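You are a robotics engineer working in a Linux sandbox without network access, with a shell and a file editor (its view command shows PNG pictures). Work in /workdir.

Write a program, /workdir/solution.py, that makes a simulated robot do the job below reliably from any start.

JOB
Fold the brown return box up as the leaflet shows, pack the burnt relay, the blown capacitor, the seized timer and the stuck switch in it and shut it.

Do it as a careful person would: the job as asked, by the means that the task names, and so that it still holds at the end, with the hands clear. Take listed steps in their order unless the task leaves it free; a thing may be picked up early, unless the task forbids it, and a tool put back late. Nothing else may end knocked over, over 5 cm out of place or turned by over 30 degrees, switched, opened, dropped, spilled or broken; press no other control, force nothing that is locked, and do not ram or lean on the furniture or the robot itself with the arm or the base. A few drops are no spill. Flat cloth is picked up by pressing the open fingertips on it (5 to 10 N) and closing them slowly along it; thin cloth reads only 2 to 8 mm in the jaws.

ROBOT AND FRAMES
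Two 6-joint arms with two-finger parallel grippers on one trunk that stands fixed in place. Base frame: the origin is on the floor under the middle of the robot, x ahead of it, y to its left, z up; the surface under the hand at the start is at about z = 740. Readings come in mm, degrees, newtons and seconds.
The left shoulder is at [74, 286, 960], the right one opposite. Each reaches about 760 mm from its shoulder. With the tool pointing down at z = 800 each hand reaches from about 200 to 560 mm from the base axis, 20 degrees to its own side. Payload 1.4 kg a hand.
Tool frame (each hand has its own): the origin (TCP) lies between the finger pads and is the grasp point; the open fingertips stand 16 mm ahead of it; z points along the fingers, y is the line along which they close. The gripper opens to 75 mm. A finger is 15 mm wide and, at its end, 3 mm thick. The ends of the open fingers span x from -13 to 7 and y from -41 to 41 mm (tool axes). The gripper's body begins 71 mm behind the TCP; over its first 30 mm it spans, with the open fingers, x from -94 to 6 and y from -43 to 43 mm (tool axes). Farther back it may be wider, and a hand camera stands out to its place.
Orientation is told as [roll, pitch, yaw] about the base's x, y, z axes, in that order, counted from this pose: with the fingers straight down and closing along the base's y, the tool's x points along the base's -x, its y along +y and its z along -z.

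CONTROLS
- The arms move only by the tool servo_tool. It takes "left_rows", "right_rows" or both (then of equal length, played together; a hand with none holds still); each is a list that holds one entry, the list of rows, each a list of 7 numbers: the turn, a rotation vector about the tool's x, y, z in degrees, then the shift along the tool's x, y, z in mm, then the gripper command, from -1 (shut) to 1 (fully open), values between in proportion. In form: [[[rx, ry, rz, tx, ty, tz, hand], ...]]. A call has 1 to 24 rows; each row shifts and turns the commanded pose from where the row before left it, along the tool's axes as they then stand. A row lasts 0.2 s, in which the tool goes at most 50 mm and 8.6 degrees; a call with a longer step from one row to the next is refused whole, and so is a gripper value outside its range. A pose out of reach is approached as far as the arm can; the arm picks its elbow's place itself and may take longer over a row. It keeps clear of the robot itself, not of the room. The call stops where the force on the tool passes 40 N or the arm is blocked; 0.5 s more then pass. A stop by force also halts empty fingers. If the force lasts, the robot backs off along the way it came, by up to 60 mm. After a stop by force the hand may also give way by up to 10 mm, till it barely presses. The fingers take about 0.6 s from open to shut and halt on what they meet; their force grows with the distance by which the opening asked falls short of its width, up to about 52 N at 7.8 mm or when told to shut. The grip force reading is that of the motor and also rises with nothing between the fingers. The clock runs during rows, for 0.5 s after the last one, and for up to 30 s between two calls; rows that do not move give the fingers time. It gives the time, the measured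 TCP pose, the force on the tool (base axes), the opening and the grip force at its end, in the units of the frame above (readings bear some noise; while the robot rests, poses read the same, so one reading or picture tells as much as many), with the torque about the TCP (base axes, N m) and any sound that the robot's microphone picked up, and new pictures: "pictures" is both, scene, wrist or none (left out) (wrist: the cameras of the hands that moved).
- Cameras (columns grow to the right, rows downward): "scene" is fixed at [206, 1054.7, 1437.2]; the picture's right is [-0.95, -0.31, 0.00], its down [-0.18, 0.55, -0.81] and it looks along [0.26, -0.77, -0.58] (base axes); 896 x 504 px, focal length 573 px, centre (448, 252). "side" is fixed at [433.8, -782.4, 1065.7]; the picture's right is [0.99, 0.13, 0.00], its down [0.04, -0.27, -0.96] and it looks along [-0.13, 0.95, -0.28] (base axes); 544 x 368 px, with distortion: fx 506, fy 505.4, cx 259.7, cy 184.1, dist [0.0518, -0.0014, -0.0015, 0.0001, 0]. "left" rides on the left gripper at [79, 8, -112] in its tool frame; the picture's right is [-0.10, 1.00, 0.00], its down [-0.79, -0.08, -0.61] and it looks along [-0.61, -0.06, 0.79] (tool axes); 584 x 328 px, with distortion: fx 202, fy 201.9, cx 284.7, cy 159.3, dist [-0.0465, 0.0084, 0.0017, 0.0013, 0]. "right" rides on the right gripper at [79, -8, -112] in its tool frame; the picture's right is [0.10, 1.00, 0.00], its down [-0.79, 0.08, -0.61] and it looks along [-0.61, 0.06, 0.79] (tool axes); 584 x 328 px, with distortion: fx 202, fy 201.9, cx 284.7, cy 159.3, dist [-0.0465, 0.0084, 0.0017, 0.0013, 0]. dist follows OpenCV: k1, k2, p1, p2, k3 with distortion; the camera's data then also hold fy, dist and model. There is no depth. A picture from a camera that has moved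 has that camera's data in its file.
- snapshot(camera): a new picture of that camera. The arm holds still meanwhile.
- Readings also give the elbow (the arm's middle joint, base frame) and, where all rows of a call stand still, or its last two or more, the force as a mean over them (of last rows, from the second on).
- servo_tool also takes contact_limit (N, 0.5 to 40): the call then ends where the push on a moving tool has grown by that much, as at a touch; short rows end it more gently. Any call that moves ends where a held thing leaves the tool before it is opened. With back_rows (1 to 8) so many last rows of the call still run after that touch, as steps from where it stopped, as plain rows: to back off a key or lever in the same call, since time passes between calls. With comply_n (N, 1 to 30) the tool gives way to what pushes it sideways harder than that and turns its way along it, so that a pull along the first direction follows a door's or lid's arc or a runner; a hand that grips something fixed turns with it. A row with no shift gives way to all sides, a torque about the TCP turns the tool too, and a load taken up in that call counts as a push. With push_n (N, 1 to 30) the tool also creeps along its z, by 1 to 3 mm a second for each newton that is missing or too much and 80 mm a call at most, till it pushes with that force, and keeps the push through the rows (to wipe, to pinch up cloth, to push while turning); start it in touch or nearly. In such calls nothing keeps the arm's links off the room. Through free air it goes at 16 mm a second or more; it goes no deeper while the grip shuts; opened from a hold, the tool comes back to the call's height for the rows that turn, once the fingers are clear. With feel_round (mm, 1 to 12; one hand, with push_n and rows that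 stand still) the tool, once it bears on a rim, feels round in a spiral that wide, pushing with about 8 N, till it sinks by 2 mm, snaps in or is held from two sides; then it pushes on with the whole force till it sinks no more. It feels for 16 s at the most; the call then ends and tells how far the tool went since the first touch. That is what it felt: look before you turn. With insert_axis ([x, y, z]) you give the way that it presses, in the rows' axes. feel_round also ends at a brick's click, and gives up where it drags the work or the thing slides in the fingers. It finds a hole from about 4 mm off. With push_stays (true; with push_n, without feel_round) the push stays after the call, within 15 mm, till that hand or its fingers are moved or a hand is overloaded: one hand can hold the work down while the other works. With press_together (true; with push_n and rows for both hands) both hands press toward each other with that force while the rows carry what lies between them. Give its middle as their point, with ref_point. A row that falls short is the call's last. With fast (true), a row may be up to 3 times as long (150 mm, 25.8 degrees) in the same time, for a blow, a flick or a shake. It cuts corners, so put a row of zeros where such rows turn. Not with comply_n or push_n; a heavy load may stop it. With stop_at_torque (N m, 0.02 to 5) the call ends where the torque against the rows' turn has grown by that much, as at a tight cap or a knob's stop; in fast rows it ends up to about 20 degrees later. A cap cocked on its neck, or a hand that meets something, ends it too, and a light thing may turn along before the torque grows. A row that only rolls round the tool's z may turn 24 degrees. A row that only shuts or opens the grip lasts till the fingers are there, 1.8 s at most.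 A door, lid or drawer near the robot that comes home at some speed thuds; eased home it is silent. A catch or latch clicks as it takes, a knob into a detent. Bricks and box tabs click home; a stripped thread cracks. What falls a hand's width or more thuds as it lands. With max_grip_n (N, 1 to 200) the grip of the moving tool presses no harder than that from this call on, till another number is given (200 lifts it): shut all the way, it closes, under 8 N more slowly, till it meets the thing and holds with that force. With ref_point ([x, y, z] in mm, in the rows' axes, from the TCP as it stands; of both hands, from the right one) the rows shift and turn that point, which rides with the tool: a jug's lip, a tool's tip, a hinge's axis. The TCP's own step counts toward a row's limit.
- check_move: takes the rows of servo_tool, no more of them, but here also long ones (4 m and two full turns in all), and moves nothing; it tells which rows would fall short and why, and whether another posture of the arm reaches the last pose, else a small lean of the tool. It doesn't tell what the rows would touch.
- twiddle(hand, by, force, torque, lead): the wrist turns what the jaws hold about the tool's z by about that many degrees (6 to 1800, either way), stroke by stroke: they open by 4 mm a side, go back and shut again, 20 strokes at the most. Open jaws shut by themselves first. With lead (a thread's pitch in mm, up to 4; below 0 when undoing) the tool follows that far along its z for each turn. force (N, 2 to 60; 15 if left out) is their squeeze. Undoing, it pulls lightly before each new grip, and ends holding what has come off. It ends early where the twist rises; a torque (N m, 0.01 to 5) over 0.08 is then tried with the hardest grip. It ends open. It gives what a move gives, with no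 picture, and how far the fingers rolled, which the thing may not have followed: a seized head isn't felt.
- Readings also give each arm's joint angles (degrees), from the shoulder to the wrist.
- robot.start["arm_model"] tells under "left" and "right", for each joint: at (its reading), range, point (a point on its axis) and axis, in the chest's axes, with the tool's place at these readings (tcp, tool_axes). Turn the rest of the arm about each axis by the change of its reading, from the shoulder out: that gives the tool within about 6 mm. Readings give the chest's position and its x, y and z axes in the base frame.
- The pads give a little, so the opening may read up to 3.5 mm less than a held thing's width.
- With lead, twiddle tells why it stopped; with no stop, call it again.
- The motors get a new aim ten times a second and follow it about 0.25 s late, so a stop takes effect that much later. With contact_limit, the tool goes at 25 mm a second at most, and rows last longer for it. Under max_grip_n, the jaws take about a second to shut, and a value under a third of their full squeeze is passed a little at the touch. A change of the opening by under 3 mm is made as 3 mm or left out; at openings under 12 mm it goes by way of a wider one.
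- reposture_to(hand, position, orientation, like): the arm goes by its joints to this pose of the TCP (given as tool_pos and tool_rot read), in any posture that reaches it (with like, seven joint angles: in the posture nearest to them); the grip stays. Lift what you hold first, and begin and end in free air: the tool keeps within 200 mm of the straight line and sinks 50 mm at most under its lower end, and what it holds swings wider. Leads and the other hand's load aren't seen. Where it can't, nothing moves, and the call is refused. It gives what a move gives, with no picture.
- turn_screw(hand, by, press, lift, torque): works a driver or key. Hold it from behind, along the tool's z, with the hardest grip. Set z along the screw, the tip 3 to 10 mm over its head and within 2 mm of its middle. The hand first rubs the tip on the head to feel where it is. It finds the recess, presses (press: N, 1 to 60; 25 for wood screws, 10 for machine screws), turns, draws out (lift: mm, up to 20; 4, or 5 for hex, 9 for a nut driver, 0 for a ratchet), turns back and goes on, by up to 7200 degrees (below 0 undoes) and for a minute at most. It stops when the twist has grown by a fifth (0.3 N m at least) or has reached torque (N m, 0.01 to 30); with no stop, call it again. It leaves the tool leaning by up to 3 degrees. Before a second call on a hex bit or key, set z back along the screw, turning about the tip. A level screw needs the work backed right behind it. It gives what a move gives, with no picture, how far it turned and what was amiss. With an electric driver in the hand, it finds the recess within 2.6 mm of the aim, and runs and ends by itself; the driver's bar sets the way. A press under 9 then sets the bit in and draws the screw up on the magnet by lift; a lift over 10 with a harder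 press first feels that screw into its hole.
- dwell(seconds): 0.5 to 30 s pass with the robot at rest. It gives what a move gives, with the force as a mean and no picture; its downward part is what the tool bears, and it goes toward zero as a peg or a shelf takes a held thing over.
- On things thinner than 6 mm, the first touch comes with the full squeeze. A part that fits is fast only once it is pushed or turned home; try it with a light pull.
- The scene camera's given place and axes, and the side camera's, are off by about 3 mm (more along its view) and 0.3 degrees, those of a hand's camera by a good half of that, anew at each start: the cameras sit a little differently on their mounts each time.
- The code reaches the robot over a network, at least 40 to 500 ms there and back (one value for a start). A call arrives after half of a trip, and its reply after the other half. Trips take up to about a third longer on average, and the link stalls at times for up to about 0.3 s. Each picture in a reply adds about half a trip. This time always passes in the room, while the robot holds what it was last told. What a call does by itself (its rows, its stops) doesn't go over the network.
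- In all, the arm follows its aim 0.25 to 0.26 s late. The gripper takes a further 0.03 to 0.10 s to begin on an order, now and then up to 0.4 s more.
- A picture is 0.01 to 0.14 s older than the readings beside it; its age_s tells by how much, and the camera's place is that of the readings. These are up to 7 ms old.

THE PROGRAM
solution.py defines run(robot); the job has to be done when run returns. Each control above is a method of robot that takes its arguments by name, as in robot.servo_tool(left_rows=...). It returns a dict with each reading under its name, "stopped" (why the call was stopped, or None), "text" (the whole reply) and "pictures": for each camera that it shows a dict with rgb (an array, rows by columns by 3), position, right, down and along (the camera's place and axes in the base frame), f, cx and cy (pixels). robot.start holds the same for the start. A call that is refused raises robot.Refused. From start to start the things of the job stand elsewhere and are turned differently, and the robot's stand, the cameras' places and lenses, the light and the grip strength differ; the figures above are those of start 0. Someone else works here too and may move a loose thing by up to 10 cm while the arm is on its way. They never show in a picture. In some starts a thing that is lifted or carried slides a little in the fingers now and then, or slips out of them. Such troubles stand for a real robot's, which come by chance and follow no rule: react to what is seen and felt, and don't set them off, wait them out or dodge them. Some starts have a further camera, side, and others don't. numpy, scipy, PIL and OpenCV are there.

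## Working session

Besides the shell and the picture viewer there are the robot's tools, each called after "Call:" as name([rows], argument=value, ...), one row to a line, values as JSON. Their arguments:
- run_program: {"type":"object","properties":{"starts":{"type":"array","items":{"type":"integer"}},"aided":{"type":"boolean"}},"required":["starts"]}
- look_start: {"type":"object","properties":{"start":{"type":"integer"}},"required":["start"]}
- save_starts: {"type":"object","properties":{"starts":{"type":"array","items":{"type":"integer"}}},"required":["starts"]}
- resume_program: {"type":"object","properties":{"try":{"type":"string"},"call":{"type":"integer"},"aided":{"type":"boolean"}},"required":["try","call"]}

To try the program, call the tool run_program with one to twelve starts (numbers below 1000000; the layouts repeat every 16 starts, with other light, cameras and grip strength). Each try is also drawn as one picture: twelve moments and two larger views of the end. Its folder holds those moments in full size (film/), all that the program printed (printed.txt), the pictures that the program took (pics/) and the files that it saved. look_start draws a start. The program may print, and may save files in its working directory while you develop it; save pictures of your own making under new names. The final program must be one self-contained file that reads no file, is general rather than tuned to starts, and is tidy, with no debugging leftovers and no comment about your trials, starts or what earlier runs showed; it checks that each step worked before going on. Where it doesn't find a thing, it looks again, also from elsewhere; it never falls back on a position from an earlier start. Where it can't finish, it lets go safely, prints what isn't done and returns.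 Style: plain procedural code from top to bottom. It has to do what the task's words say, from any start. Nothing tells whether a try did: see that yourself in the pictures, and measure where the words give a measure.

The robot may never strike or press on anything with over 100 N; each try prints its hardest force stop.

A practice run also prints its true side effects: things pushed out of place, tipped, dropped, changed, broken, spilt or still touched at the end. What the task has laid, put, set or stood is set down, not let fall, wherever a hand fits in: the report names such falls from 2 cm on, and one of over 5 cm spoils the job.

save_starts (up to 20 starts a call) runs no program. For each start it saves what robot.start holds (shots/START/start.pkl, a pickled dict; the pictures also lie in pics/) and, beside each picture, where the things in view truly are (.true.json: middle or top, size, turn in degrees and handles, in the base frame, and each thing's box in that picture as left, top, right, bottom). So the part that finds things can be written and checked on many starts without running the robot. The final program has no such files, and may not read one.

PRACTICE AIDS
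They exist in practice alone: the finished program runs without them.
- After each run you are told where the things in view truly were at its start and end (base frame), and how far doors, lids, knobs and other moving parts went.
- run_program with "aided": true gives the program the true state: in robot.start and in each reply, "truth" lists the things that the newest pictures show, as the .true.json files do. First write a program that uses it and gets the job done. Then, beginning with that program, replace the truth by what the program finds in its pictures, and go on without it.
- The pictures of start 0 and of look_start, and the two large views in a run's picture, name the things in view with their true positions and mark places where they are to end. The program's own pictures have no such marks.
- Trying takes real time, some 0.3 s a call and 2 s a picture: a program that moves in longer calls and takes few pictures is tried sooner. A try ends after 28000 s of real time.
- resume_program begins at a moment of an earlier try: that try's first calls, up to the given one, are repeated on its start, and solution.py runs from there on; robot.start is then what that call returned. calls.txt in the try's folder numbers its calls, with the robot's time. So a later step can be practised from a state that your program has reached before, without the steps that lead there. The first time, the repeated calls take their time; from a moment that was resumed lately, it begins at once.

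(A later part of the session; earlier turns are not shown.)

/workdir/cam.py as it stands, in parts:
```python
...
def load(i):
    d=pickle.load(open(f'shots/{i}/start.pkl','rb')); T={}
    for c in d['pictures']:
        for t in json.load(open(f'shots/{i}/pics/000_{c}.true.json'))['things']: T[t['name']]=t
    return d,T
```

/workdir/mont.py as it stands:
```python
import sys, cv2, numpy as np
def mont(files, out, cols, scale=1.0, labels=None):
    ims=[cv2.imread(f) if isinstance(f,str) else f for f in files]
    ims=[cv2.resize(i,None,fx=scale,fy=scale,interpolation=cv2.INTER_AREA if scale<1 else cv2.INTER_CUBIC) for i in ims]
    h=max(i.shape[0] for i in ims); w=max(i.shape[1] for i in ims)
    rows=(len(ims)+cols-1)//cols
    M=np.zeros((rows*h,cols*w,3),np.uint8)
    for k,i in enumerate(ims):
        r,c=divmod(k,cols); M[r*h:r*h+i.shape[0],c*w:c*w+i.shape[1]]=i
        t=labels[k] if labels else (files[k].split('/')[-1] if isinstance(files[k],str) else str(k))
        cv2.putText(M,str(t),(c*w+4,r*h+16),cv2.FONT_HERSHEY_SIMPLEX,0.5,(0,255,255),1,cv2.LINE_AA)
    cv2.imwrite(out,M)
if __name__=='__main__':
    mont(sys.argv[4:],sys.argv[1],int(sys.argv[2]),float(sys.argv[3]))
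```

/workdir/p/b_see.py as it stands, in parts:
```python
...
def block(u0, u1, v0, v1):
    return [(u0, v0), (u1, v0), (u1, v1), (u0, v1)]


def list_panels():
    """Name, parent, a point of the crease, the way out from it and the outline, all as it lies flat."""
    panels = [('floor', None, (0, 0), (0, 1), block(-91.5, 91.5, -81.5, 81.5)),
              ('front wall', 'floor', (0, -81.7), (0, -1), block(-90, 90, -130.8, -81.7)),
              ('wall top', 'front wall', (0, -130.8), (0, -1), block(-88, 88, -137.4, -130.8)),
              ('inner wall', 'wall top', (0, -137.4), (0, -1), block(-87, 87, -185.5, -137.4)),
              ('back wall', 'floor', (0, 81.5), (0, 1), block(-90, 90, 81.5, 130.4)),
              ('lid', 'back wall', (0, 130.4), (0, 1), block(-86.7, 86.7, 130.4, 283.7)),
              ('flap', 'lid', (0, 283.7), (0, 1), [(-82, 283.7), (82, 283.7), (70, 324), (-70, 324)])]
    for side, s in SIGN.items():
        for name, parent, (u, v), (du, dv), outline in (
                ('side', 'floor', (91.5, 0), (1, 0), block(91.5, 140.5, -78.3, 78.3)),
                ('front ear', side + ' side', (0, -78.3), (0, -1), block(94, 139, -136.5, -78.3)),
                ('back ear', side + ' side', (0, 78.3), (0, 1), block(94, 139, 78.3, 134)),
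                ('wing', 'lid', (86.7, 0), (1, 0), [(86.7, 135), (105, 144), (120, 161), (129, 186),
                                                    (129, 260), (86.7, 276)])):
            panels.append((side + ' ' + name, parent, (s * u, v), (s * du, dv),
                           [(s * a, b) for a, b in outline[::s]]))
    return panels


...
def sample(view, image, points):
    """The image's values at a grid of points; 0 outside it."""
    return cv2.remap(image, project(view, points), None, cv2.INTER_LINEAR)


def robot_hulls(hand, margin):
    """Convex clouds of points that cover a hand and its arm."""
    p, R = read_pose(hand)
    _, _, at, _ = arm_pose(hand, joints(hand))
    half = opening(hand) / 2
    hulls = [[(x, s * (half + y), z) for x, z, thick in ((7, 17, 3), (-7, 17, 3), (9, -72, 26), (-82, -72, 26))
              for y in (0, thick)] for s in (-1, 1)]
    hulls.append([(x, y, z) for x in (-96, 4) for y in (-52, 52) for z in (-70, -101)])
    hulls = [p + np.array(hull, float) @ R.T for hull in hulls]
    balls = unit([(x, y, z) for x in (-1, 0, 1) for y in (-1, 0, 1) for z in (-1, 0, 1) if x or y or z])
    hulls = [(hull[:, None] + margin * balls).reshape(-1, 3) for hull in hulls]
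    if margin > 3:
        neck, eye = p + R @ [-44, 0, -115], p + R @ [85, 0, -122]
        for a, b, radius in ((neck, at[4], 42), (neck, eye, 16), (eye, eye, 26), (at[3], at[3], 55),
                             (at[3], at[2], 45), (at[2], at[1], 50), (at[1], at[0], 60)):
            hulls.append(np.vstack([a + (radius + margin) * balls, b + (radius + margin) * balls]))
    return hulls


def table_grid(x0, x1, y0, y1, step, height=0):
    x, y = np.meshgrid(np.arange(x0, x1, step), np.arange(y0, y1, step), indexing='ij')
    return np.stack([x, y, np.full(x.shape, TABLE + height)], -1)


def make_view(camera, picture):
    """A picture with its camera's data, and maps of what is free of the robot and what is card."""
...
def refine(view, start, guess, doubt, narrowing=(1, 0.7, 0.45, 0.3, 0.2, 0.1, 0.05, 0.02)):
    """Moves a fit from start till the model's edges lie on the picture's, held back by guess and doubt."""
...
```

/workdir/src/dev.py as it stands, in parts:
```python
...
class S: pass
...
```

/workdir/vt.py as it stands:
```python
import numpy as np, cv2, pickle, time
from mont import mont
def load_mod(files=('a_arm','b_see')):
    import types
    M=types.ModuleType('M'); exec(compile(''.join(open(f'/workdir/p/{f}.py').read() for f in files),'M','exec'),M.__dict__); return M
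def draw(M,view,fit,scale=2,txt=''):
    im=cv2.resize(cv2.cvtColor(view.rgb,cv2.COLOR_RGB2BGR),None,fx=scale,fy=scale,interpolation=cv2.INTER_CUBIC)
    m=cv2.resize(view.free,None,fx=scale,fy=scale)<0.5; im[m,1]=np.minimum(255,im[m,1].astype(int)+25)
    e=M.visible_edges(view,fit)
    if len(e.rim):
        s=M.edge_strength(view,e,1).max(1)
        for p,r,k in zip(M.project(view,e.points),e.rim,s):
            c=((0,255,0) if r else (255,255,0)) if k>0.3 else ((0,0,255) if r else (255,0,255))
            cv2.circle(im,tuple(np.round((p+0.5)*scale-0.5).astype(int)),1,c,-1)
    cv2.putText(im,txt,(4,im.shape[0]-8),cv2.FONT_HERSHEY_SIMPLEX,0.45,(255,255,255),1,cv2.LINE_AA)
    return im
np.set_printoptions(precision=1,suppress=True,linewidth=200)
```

View /workdir/v/a.png

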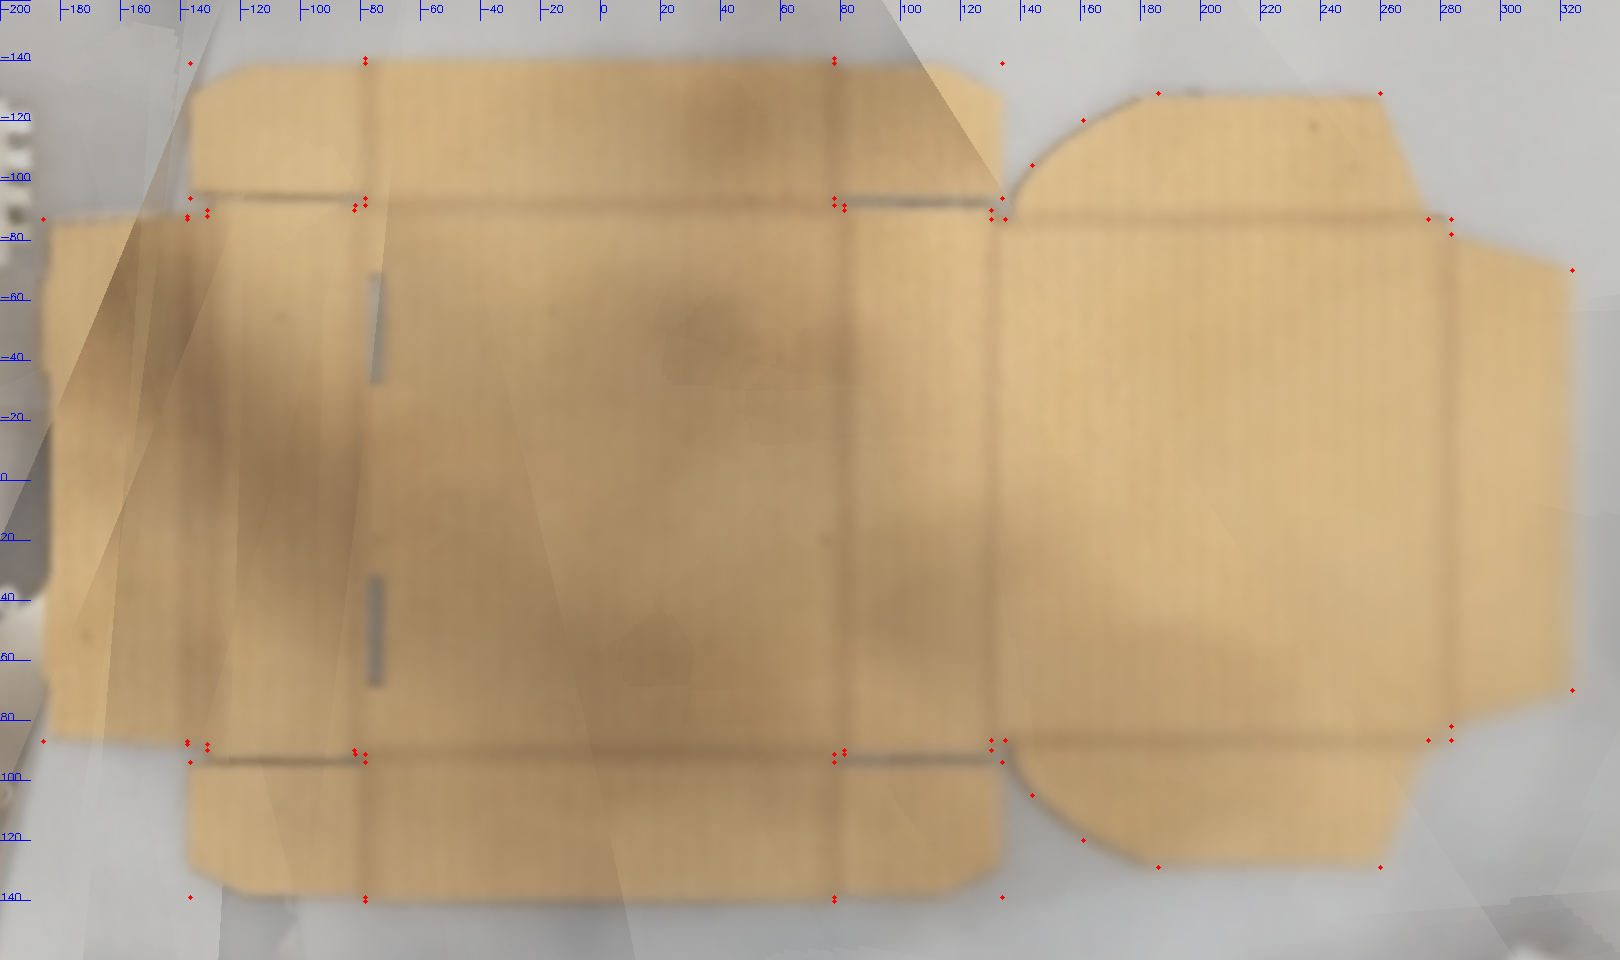

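```bash
cd /workdir; python3 - <<'E'
s=open('p/b_see.py').read()
s=s.replace("block(-90, 90, -130.8, -81.7)","block(-92.5, 92.5, -130.8, -81.7)")
s=s.replace("block(-87, 87, -185.5, -137.4)","block(-86.5, 86.5, -183.5, -137.4)")
s=s.replace("block(94, 139, -136.5, -78.3)),","[(95.5, -137), (129, -137), (138.5, -119),\n                                                                    (138.5, -78.3), (95.5, -78.3)]),")
s=s.replace("block(94, 139, 78.3, 134)),","[(94.5, 78.3), (139, 78.3), (139, 115),\n                                                                 (128, 134), (94.5, 134)]),")
s=s.replace("[(86.7, 135), (105, 144), (120, 161), (129, 186),","[(86.7, 136), (104, 145), (118, 161), (128.5, 182),")
s=s.replace("(129, 260), (86.7, 276)]","(128.5, 260), (86.7, 276)]")
s=s.replace("hulls.append([(x, y, z) for x in (-96, 4) for y in (-52, 52) for z in (-70, -101)])","hulls.append([(x, y, z) for x in (-96, 4) for y in (-52, 52) for z in (-65, -101)])")
open('p/b_see.py','w').write(s)
E
cat > t3.py <<'E'
from vt import *; from cam import load
M=load_mod(); N=('burnt relay','blown capacitor','seized timer','stuck switch'); tiles={n:[] for n in N}
sc=2.2; a,b=np.meshgrid(np.arange(-40,40,1/sc),np.arange(35,-35,-1/sc))
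for i in range(16):
    d,T=load(i); M.S.reply=d; bx=T['brown return box']
    for c in ('left','right'):
        v=M.make_view(c,d['pictures'][c]); g=np.zeros(21); g[:3]=*bx['centre'][:2],740; g[6]=bx['yaw']+90
        f,l=M.refine(v,g,g,np.r_[8,8,4,3,3,3,0.1,[0.1]*14]); E=M.Rotation.from_rotvec(np.radians(f[3:6])).as_matrix()
        for n in N:
            t=T[n]; P=np.array([*t['centre'][:2],759])+a[...,None]*M.way(t['yaw'])+b[...,None]*M.way(t['yaw']+90)
            P=v.pivot+(P+(f-g)[:3]-v.pivot)@E.T
            if M.sample(v,v.free,P).min()>0.99:
                im=M.sample(v,v.rgb,P)[...,::-1].copy(); cv2.drawMarker(im,(int(40*sc),int(35*sc)),(0,255,0),0,6)
                tiles[n].append((np.linalg.norm(P[0,0]-v.position),im))
ims=[]
for n in N: ims+=[t[1] for t in sorted(tiles[n],key=lambda t:t[0])[:10]]
mont(ims,'v/a.png',10,1,['']*40)
E
python3 t3.py
```

```text
(no output)
```

View /workdir/v/a.png

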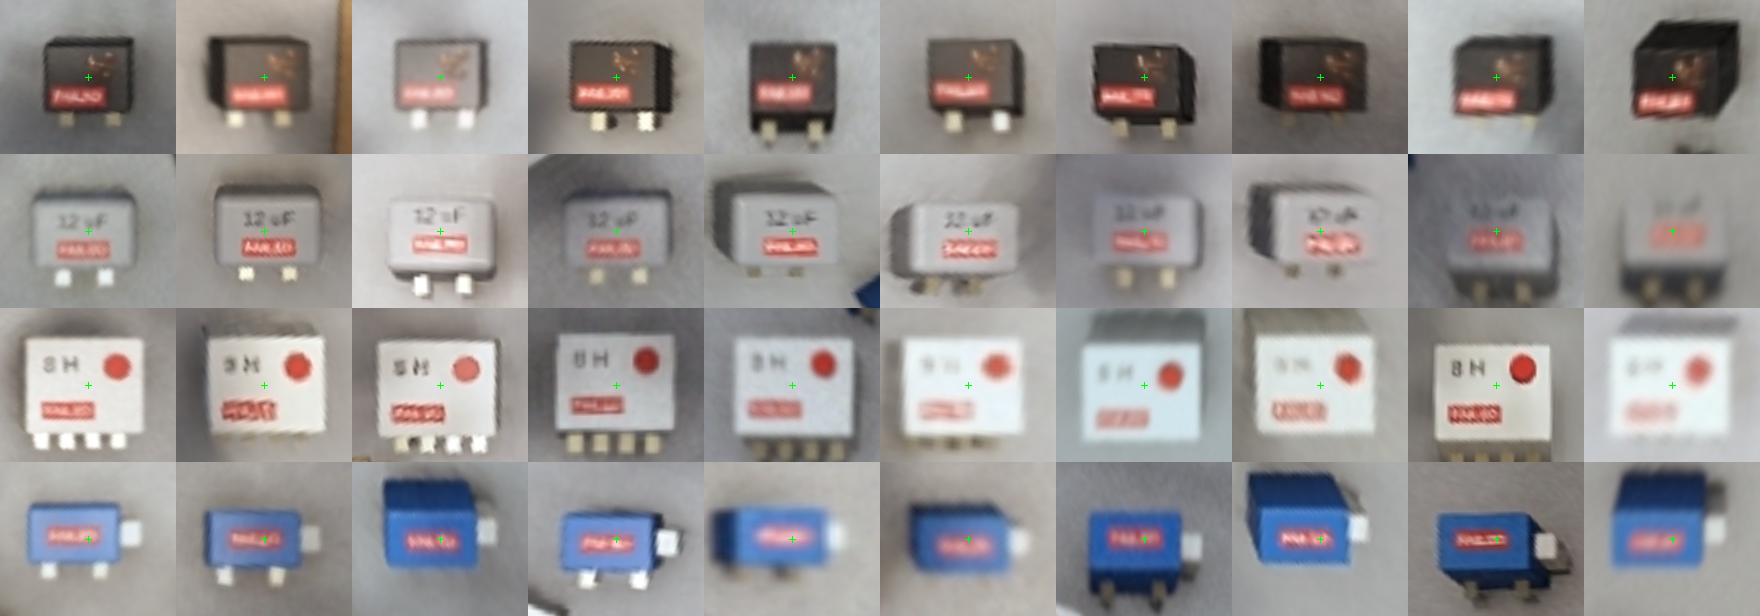

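```bash
cd /workdir; cut -c1-200 runs/011_start8/printed.txt | tail -22; echo; cut -c1-200 runs/012_start8/printed.txt | tail -22; echo;  cut -c1-200 runs/041_start24/printed.txt | tail -30
```

```text
burnt relay 31.6 15.5 [ 457.2 -111.1  745.1]
blown capacitor 0.0 43.0 [ 372.1 -148.5  742.9]
seized timer 43.8 15.4 [ 377.  -218.6  743.7]
stuck switch 25.8 15.0 [ 260.1 -133.3  744.5]
40 pressed l [0.1 1.1 3.6] e [2.8 2.4 7. ] F [-0.4  0.6  4.5] o75  box [0. 0. 1.] 0.0 0
41 slid l [ 1.2 50.3  3.6] e [  0.6 -14.6   7.3] F [-0.2 -1.3  4.1] o75  box [ 1.8 32.2  1. ] 1.0 0
42 slid l [51.5 54.4  3.8] e [-8.   3.2  8.2] F [-3.3 -1.4  4.3] o75  box [26.6 34.9  1. ] 2.0 0
43 turned l [50.5 60.   3.9] e [ 5.2 12.9 10.2] F [0.9 2.4 3.7] o75  box [28.6 35.1  1. ] 2.0 0
44 turned l [50.6 52.1  3.8] e [1.9 2.9 4.3] F [-0.3  0.4  1.8] o75  box [27.6 35.   1. ] 2.0 0
45 slid l [95.4 93.8  5.2] e [-3.1 -5.2  6.9] F [-2.2 -2.3  1.9] o75  box [52.5 51.8  1. ] 6.0 0
46 up l [100.1  98.7  55.1] e [ 0.1 -1.3 -4.9] F [-1.6 -2.2 -1.6] o75  box [52.5 51.8  2. ] 6.0 0

12 a l [-119.8   51.3    3. ] e [0.2 1.3 7. ] F [-1.5 -1.1  0.3] o0  box [-11.    1.4   2. ] -1.0 0
12 a r [125.8  49.3   0.1] e [ 5.8 -0.7  4.1] F [ 2.2 -1.9  0.9] o0  box [-11.    1.4   2. ] -1.0 0
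13 a l [-75.6 135.8   3.7] e [-1.2  1.1  7.7] F [-2.6 -5.4  0.1] o0  box [-12.    1.4   2. ] -1.0 0
13 a r [158.9 121.9   0.3] e [-6.6 -4.4  4.3] F [0.5 1.1 0.1] o0  box [-12.    1.4   2. ] -1.0 0
14 a l [-155.6   47.4  114.2] e [2.  1.8 4.2] F [1.9 2.5 0.2] o0  box [-12.    1.4   2. ] -1.0 0
14 a r [237.2  32.3 109.5] e [-5.1  0.7 -0.5] F [-0.7  4.  -0.5] o0  box [-12.    1.4   2. ] -1.0 0
[361.  53. 740.] 1.0

begin 9494
6 short 13.3 4.5 | 2 long 31.3 15.3 | 2 scene 5.4 None | 2 wrist 3.9 None | 4 short 11.4 18.8 | end 9559
```

```bash
cd /workdir; cat > t4.py <<'E'
from vt import *; from cam import load
M=load_mod(); ims=[]
G=M.table_grid(50,900,-750,650,3)
for i in range(16):
    d,T=load(i); M.S.reply=d; bx=T['brown return box']; acc=0; W=0
    for c in ('left','right','scene'):
        v=M.make_view(c,d['pictures'][c]); g=np.zeros(21); g[:3]=*bx['centre'][:2],740; g[6]=bx['yaw']+90
        f,l=M.refine(v,g,g,np.r_[8,8,4,3,3,3,0.1,[0.1]*14] if c!='scene' else np.r_[10,10,1,.01,.01,.01,2,[0.1]*14]); E=M.Rotation.from_rotvec(np.radians(f[3:6])).as_matrix()
        P=v.pivot+(G+(f-g)[:3]-v.pivot)@E.T
        w=(M.sample(v,v.free,P)>0.99)*(v.f/np.linalg.norm(P-v.position,axis=-1)*2)**8
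        acc=acc+M.sample(v,v.colour,P)*w[...,None]; W=W+w
    im=np.clip(acc/(W[...,None]+1e-9)*190,0,255).astype(np.uint8)[...,::-1].copy()
    for x in (200,300,400,500): cv2.line(im,(0,(x-50)//3),(im.shape[1],(x-50)//3),(255,0,0) if x!=300 else (0,0,255),1)
    for y in (-500,-300,0,300): cv2.line(im,((y+750)//3,0),((y+750)//3,im.shape[0]),(255,0,0),1)
    ims.append(im[::-1,::-1].copy())
mont(ims,'v/a.png',4,1)
E
python3 t4.py
```

```text
(no output)
```

View /workdir/v/a.png

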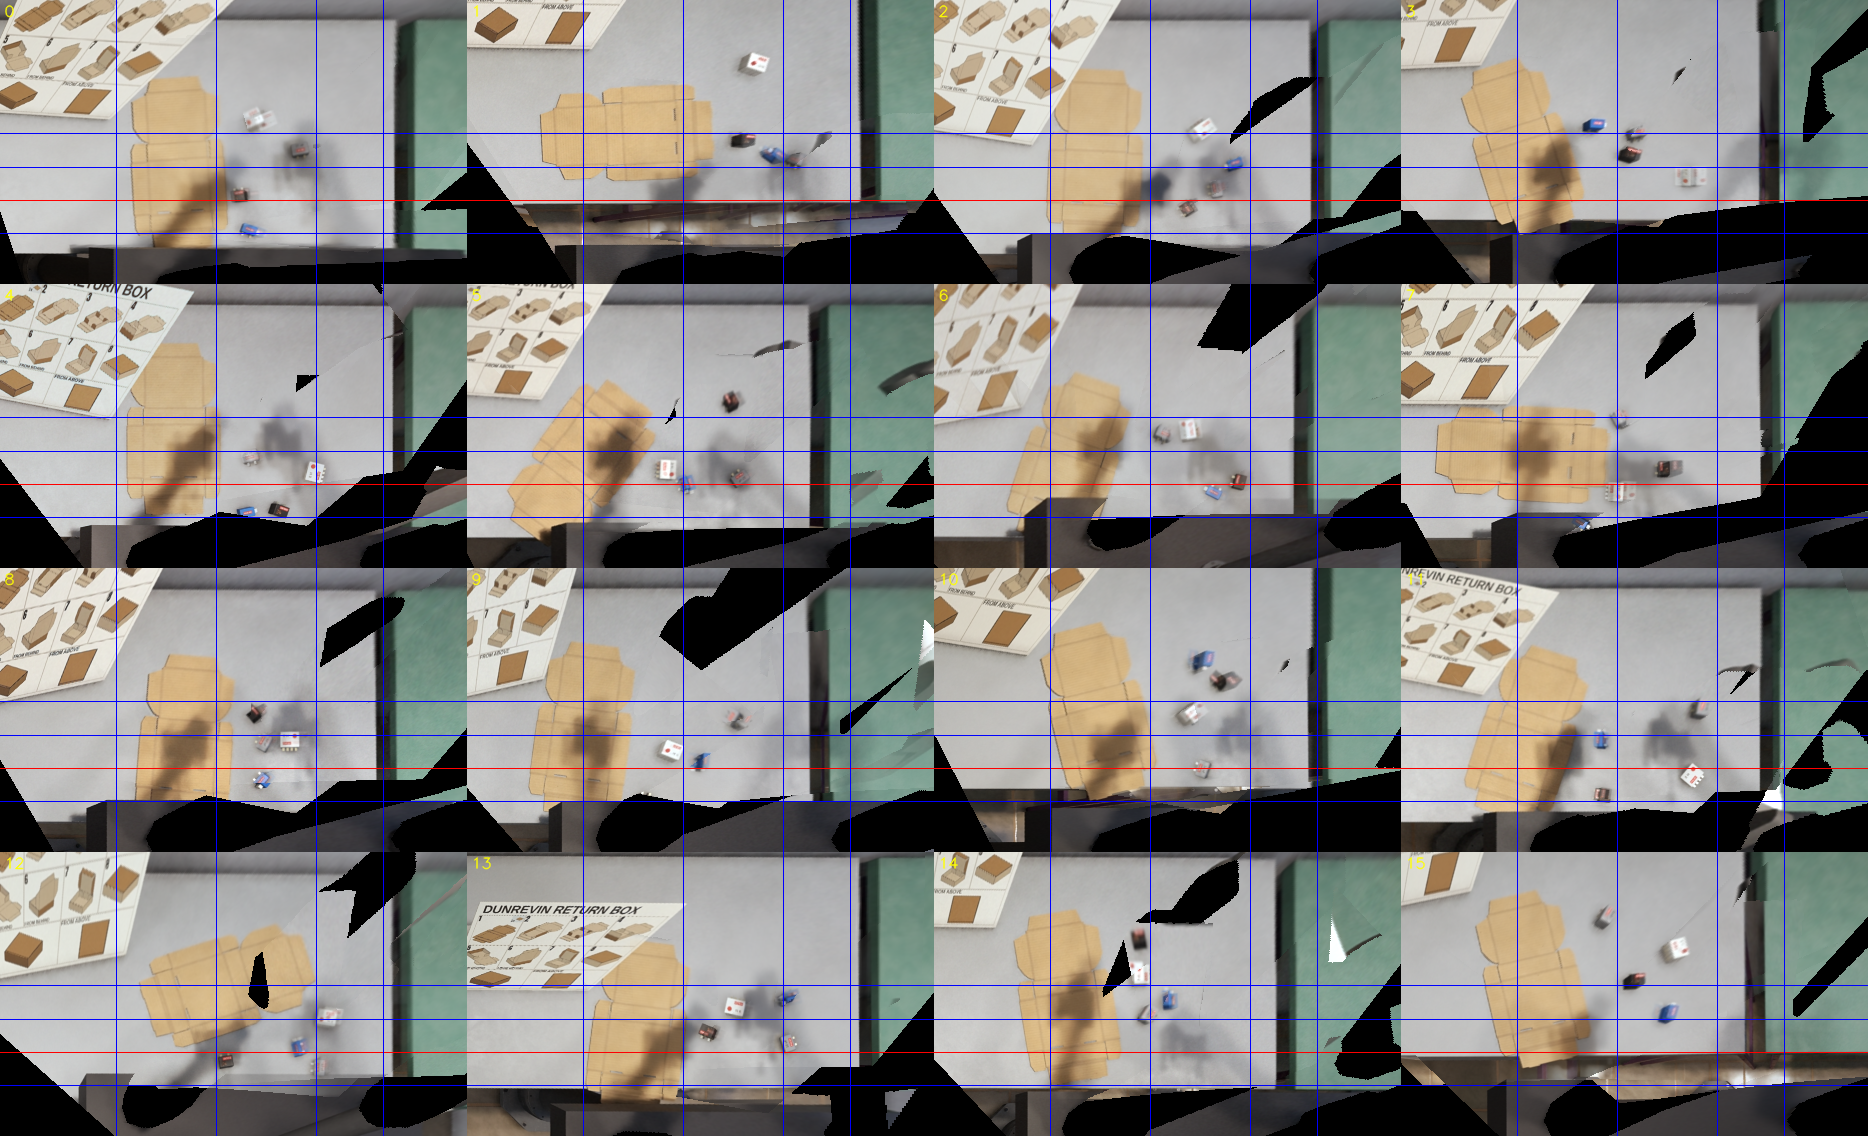

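```bash
cd /workdir; grep -l click runs/*/printed.txt; for r in 020 021 022 ; do echo "== $r"; cut -c1-190 runs/${r}_start8/printed.txt | tail -26; done; for r in 026 027 028 029; do echo "== $r";  sed -n '/^def run/,$p' runs/${r}_start8/solution.py | cut -c1-200; cut -c1-170 runs/${r}_start8/printed.txt | tail -14; done
```

```text
runs/026_start8/printed.txt
== 020
14 backed r [ -1.7 -70.8  58.6] e [  1.4 -11.3   1.5] F [-0.6 -4.1  0.9] o56 RFe=90 LFe=91 RBe=74 LBe=88 RS=88 LS=86 FW=91 WT=31 IW=13 box [-1.1  0.9  1. ] 0.0 0
15 turn r [ -1.5 -57.9  48.4] e [ 0.2 -6.3  5.4] F [ 0.3 -2.8  2.5] o50 RFe=90 LFe=94 RBe=74 LBe=88 RS=88 LS=87 FW=91 WT=68 IW=12 box [-1.1  0.9  1. ] 0.0 0
16 level r [ -1.7 -55.2  38. ] e [-3.7 -6.9 11.2] F [-0.9 -3.1  4.4] o44 RFe=90 LFe=93 RBe=74 LBe=88 RS=90 LS=90 FW=90 WT=95 IW=12 box [-1.1  0.9  1. ] 0.0 0
17 down r [ -1.9 -57.6  18.9] e [ 2.6  6.2 14.2] F [-0.5 -0.3  4.8] o44 RFe=90 LFe=92 RBe=74 LBe=88 RS=90 LS=90 FW=90 WT=98 IW=34 box [-1.1  0.9  1. ] 0.0 0
18 down r [ -1.6 -61.9   2.5] e [ 6.4 12.  11.6] F [1.  2.3 3.3] o39 RFe=90 LFe=90 RBe=74 LBe=88 RS=90 LS=90 FW=90 WT=98 IW=45 box [-1.1  0.9  1. ] 0.0 0
1.8
   ! 406.4 ['stopped in row 2 (right hand): the held thing left the tool; the commanded pose is now the measured one']
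19 down r [ -3.2 -64.    2.7] e [0. 0. 0.] F [ 0.4 -0.3 -0.6] o31 RFe=90 LFe=90 RBe=74 LBe=88 RS=90 LS=90 FW=90 WT=97 IW=57 box [-1.  -0.1  2. ] 0.0 0
5.5
   ! 408.1 ['stopped in row 3 (right hand): the held thing left the tool; the commanded pose is now the measured one']
20 down r [ -1.9 -71.9   2.2] e [0. 0. 0.] F [0.8 0.9 0.7] o26 RFe=90 LFe=90 RBe=74 LBe=88 RS=90 LS=90 FW=89 WT=80 IW=86 box [-0.1  1.   1. ] -1.0 0
0.2
21 pinch r [ -3.5 -72.7   6.8] e [-3.5  1.  -5.2] F [ 0.2  0.1 -1.6] o22 RFe=90 LFe=90 RBe=74 LBe=88 RS=90 LS=90 FW=89 WT=83 IW=82 box [ 0.2 -2.   3. ] -2.0 1
5.4
   ! 411.5 ['stopped in row 3 (right hand): the held thing left the tool; the commanded pose is now the measured one']
22 pinch r [ -2.9 -76.7   9.4] e [0. 0. 0.] F [-2.4 -0.7 -0.7] o18 RFe=90 LFe=90 RBe=74 LBe=88 RS=90 LS=90 FW=90 WT=70 IW=108 box [ 1.2 -1.9  2. ] -1.0 0
0.0
23 pinch r [ -2.  -78.3   9.4] e [-2.  -0.6 -2.6] F [ 0.3 -0.6 -1.3] o15 RFe=90 LFe=90 RBe=74 LBe=88 RS=90 LS=90 FW=90 WT=70 IW=108 box [ 1.2 -1.9  2. ] -1.0 0
0.0
24 pinch r [ -1.6 -79.4  10.3] e [-1.6  0.8 -1.7] F [1.2 0.4 0.4] o9 RFe=90 LFe=90 RBe=74 LBe=88 RS=90 LS=90 FW=90 WT=73 IW=107 box [ 1.3 -2.9  2. ] -2.0 0
4.8
25 pinch r [ -2.3 -81.5  10. ] e [-2.3  1.7 -2. ] F [1.8 0.7 0.3] o9 RFe=90 LFe=90 RBe=74 LBe=88 RS=90 LS=90 FW=90 WT=73 IW=108 box [ 1.3 -3.9  2. ] -3.0 0
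38.5
26 let go r [ -2.  -80.5  16.6] e [-2.  -1.8 -3.4] F [ 0.3 -0.5 -0.3] o30 RFe=90 LFe=90 RBe=74 LBe=88 RS=90 LS=90 FW=90 WT=70 IW=108 box [ 1.4 -4.9  2. ] -3.0 0
27 let go r [ -2.1 -80.1  86.2] e [-2.1 -1.4 -3.8] F [-2.  -1.3 -1.1] o66 RFe=90 LFe=90 RBe=74 LBe=88 RS=90 LS=90 FW=90 WT=70 IW=108 box [ 1.4 -4.9  2. ] -3.0 0
28 done r [ -1.6 -80.2  86.4] e [-1.6 -1.5 -3.6] F [-0.7  0.9 -1.8] o66 RFe=90 LFe=90 RBe=74 LBe=88 RS=90 LS=90 FW=90 WT=70 IW=108 box [ 1.4 -4.9  2. ] -3.0 0
== 021
['stopped', 'text', 'time_s', 'left_tool_pos', 'left_tool_rot', 'left_force', 'left_ft_torque', 'left_opening', 'left_finger_force', 'left_joint angles', 'left_elbow', 'right_tool_pos', 'rig
6 press 5 r [ -1.5 -76.3  52.9] e [4.6 0.6 7.7] F [-0.7 -0.5  2.2] o0 RFe=90 LFe=90 RBe=74 LBe=88 RS=90 LS=90 FW=90 WT=70 IW=108 box [0. 0. 1.] 0.0 0
7 press 12 r [ -1.9 -75.9  52. ] e [13.1  1.2 20.2] F [ 0.6 -0.8  8.4] o0 RFe=90 LFe=90 RBe=74 LBe=88 RS=90 LS=90 FW=90 WT=70 IW=108 box [0. 0. 1.] 0.0 0
8 press 20 r [ -2.3 -75.3  50.8] e [23.5  2.3 33.7] F [ 0.5  0.3 16.2] o0 RFe=90 LFe=90 RBe=74 LBe=88 RS=90 LS=90 FW=90 WT=70 IW=108 box [0. 0. 1.] 0.0 0
9 press 30 r [ -2.8 -75.7  49.4] e [37.3  3.  49.8] F [-0.1 -0.  25.3] o0 RFe=90 LFe=90 RBe=74 LBe=88 RS=90 LS=90 FW=90 WT=70 IW=108 box [0. 0. 1.] 0.0 0
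time_s: 436.2
left_tool_pos: [302.6, 329.5, 969.4]
left_tool_rot: [-0.6, -0.5, 0.1]
left_force: [0.9, 0.1, -0.1]
left_ft_torque: [0.02, -0.04, -0.02]
left_opening: 0.0
left_finger_force: 23.2
left_joint angles: [-6.2, 3.2, 0.0, 103.6, 72.8, 89.4, -6.1]
left_elbow: [94.0, 304.1, 1224.0]
right_tool_pos: [387.8, -184.8, 805.4]
right_tool_rot: [0.5, -0.6, 81.9]
right_force: [-0.1, 0.0, 25.3]
right_ft_torque: [0.14, -0.04, -0.03]
right_opening: 0.0
right_finger_force: 43.1
right_joint angles: [25.0, 31.8, 0.0, 105.2, 43.1, 89.2, -56.9]
right_elbow: [204.1, -233.2, 1184.1]
right joints allow a turn about the tool's z of: [180.0, -60.0]
chest position: [-0.1, 0.1, 960.0]
chest axes: [[1.0, 0.0, 0.0003], [0.0, 1.0, -0.0001], [-0.0003, 0.0001, 1.0]]
10 free r [  0.7 -77.9 104.9] e [ 0.7 -0.9 -0.1] F [-1.3 -1.1 -0.5] o0 RFe=90 LFe=90 RBe=74 LBe=88 RS=90 LS=90 FW=90 WT=70 IW=108 box [0. 0. 2.] 0.0 0
== 022
Traceback (most recent call last):
  File "solution.py", line 258, in run
    mv(h,[(ctip(h),None,jaw(op),1),(ctip(h),None,None,5)],pictures='wrist'); fine('op %d'%op)
                                                                             ~~~~^^^^^^^^^^^^
  File "solution.py", line 251, in fine
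    T={SH.get(x['name'][17:]):x['now'] for x in S.r.get('truth',[])}
                              ~^^^^^^^
KeyError: 'now'
== 026
def run(robot):
    init(robot); snap(); frame(); h='right'
    R=across(h,S.o,S.V); p=B(0,-78,24)
    go(right=(p+45*UP,R,jaw(35)),clear=830)
    for N in (8,13,20):
        mv(h,[(p,None,jaw(30))],step=10); settle(h,p); e=ctip(h)-tip(h); e[2]=0
        mv(h,[(ctip(h),None,-1,1)],pictures='wrist',max_grip_n=N); fine('pinch %d'%N)
        for F in (10,20,30):
            mv(h,[push(h,p+e-F*0.3*UP,R,-F*UP)],step=4,pictures='wrist'); fine(F)
        mv(h,[(tip(h)+e,)],step=10)
        mv(h,[(ctip(h),None,jaw(30),1)],pictures='wrist'); fine('open')
    mv(h,[(p+60*UP,)],pictures='both'); fine('free')
   ! 452.9 ['heard: click, click']
10 30 [90.0, 80.3, 100.1] 9.3 20.0 z16.4 [-0.4, 0.7, 27.1]
12 open [89.5, 79.9, 99.1] 30.2 0.0 z25.6 [0.4, -0.9, 0.7]
16 pinch 13 [90.5, 79.8, 100.6] 10.1 9.9 z22.2 [-0.4, 0.0, 0.6]
17 10 [90.1, 79.8, 100.7] 9.0 31.3 z20.9 [2.6, 0.6, 9.3]
18 20 [90.0, 79.8, 100.7] 9.0 31.2 z19.4 [-0.1, 0.9, 19.6]
19 30 [90.0, 79.8, 100.7] 9.0 30.8 z17.0 [0.2, -0.4, 28.6]
21 open [89.5, 79.4, 99.6] 29.9 0.1 z21.4 [-0.3, -0.8, 0.0]
25 pinch 20 [90.5, 79.6, 100.8] 9.3 29.4 z22.6 [0.1, -0.7, 1.6]
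26 10 [89.9, 79.6, 100.9] 9.0 26.0 z20.0 [2.1, 1.3, 8.5]
27 20 [89.9, 79.6, 100.9] 9.0 26.6 z18.6 [0.6, 0.8, 19.1]
28 30 [90.0, 79.6, 100.9] 9.0 26.0 z16.7 [1.0, 0.3, 29.1]
30 open [89.5, 79.2, 99.8] 29.9 0.1 z25.3 [-2.5, -1.1, 0.7]
31 free [89.5, 79.2, 99.8] 29.9 0.0 z85.0 [-0.9, -0.9, -0.3]
== 027
def run(robot):
    init(robot); snap(); frame(); h='right'
    print([t for t in S.r['truth'] if 'inner' in t['name'] or 'top' in t['name']])
    R=across(h,S.o,S.U); p=B(0,-76,54)
    go(right=(p+15*UP,R,jaw(40)),clear=830); settle(h,p+15*UP); e=ctip(h)-tip(h); e[2]=0
    mv(h,[(p+e,)],step=6,pictures='wrist'); sh('touch')
    for F in (15,25,36):
        mv(h,[push(h,p+e,R,-F*UP)],step=4,pictures='wrist'); fine(F)
    mv(h,[(p,),(p+40*UP,)],pictures='both'); fine('free')
    R=across(h,S.o,S.V,35,-S.V); go(right=(B(0,-40,40),R,-1),pictures='wrist')
[{'name': 'brown return box wall top', 'centre': [399.0, -193.0, 791.0], 'moves': 'turns', 'axis': [-0.98, 0.19, 0.0], 'pivot': [398.0, -196.0, 790.0], 'now': 79.2, 'shut
6 touch r [  1.3 -74.8  59. ] e [2.9 1.1 5. ] F [ 0.5 -0.5  0. ] o40 RBe=74 LBe=87 RS=90 LS=90 FW=90 WT=79 IW=100 box [0. 0. 2.] 0.0 0
7 15 [89.6, 79.2, 99.8] 39.7 0.1 z50.3 [-0.3, -0.4, 11.4] [([414.0, -116.0, 742.0], 0)]
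8 25 [89.5, 87.7, 91.5] 39.7 0.0 z48.3 [1.7, -0.9, 20.0] [([414.0, -116.0, 742.0], 0)]
9 36 [90.0, 90.0, 89.2] 39.7 0.0 z43.7 [0.2, 0.0, 28.9] [([414.0, -116.0, 742.0], 0)]
10 free [89.4, 90.0, 89.2] 40.0 0.1 z93.3 [-0.3, -0.5, -0.8] [([414.0, -116.0, 742.0], 0)]
   route: out of reach right [ 406.4 -155.3  850. ] 58.03136966878475
   ! 503.7 ['right hand out of reach, approached as far as the arm can: row 18 (row 18: joint 4 at its end (1 is at the shoulder); short by 14.0 mm and 6.0 degrees)']
== 028
def run(robot):
    init(robot); go(right=((400,-200,850),ori(0),-1),pictures='scene'); frame()
    K=Hinge(B(0,283.7,1.5),S.V); h,o='left','right'
    w,path=hold(o,B(0,175,3),S.V,side=4*S.V); go(**{o:w},clear=830); mv(o,path,step=10); sh('hold')
    for k in range(3):
        if lift(h,K,40.3): break
    overfold(h,K,40.3,100)
    mv(o,[(B(0,175,10),),(B(0,160,100),)],pictures='scene'); sh('done',o)
    go(left=(HOME['left'],ori(0))); frame()
    carry('right',(91.5,20,28),across('right',B(91.5,20,28),S.U),np.array([330,0,740.]),0); frame(); print(S.o,S.yaw)
    go(right=((380,-250,850),ori(0),-1),pictures='scene'); sh('P1')
13 lifted l [ -2.2 316.9   5.6] e [  2.2  79.9 -10.6] F [ 0.1 14.3 -1.5] o75 RBe=74 LBe=87 RS=90 LS=90 IW=89 FL=8 box [0. 0. 2.] 0.0 0
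   polar 9.414900596515652 33.6818938471868 35.19311010211006
14 rest l [ -3.4 342.8  32.4] e [-3.4 -0.9 -5. ] F [-2.2  1.6 -1.3] o74 RBe=74 LBe=87 RS=90 LS=90 IW=89 box [0. 0. 2.] 0.0 0
17 engaged z0=740.0 l [ -2.3 318.2   0.9] e [ 1.7 63.3  2.9] F [ 2.3 10.4  1.1] o75 RBe=74 LBe=87 RS=90 LS=90 IW=89 box [0. 0. 2.] 0.0 0
18 lifted l [ -2.7 316.8   5.2] e [  1.8  80.3 -10.5] F [ 0.2 13.7 -2. ] o75 RBe=74 LBe=87 RS=90 LS=90 IW=89 FL=7 box [-1.  -0.2  2. ] 0.0 0
   polar 8.891332168613777 33.49352113130293 34.49126479668441
19 rest l [ -5.  344.1  31.8] e [-5.   0.4 -5.4] F [ 1.1 -0.1 -0.2] o74 RBe=74 LBe=87 RS=90 LS=90 IW=89 box [-1.  -0.2  2. ] 0.0 0
22 peak l [ -6.2 243.1  39.5] e [-0.1  2.5  2.2] F [ 3.6  0.7 -0.8] o0 RBe=74 LBe=87 RS=90 LS=90 IW=89 box [-1.  -0.2  2. ] 0.0 0
   polar (np.float64(136.84708073681472), np.float64(55.594986336091324))
23 free l [ -3.1 332.3  48.3] e [-3.1 -1.1 -2.9] F [ 1.7  1.  -0.5] o0 RBe=74 LBe=87 RS=90 LS=90 IW=89 box [-1.  -0.2  2. ] 0.0 0
24 done r [ -2.6 164.  108.6] e [-2.6  4.   8.6] F [-1.7 -1.8  0.6] o0 RBe=74 LBe=87 RS=90 LS=90 WT=90 box [-1.  -0.2  2. ] 0.0 0
grip 2.3 23.2
[342.  -5. 740.] -3.0
34 P1 r [240.8  50.5 111.2] e [-1.8 -0.2  1.2] F [ 1.  -2.6 -0.3] o2 RBe=74 LBe=87 RS=90 LS=90 FW=89 WT=90 IW=89 box [0. 0. 2.] 0.0 0
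== 029
def run(robot):
    init(robot); snap(); frame()
    for h,s,N in (('right',1,12),('left',-1,17)):
        K=Hinge(B(s*86.7,215,1.5),s*S.U); o=other(h)
        w,path=hold(o,B(-s*30,205,3),s*S.U,side=5*s*S.U); go(**{o:w},clear=820); mv(o,path,step=10); sh('hold',o)
        for k in range(3):
            if lift(h,K,42.3,N): break
        overfold(h,K,42.3,105)
        mv(o,[(B(-s*30,205,10),),(B(-s*60,205,100),)],pictures='scene'); sh('done',o); frame()
  File "solution.py", line 284, in run
    w,path=hold(o,B(-s*30,205,3),s*S.U,side=5*s*S.U); go(**{o:w},clear=820); mv(o,path,step=10); sh('hold',o)
                                                                             ~~^^^^^^^^^^^^^^^^
  File "solution.py", line 135, in mv
    def mv(h,path,ref=TIP,**kw): return move(**{h:path,h[0]+'ref':ref},**kw)
                                        ~~~~^^^^^^^^^^^^^^^^^^^^^^^^^^^^^^^^
  File "solution.py", line 48, in move
    r=S.robot.servo_tool(**a,**kw); take(r)
           ~~~~~~~~~~~~^^
Refused: row 1 steps farther than a row can; nothing moved
```

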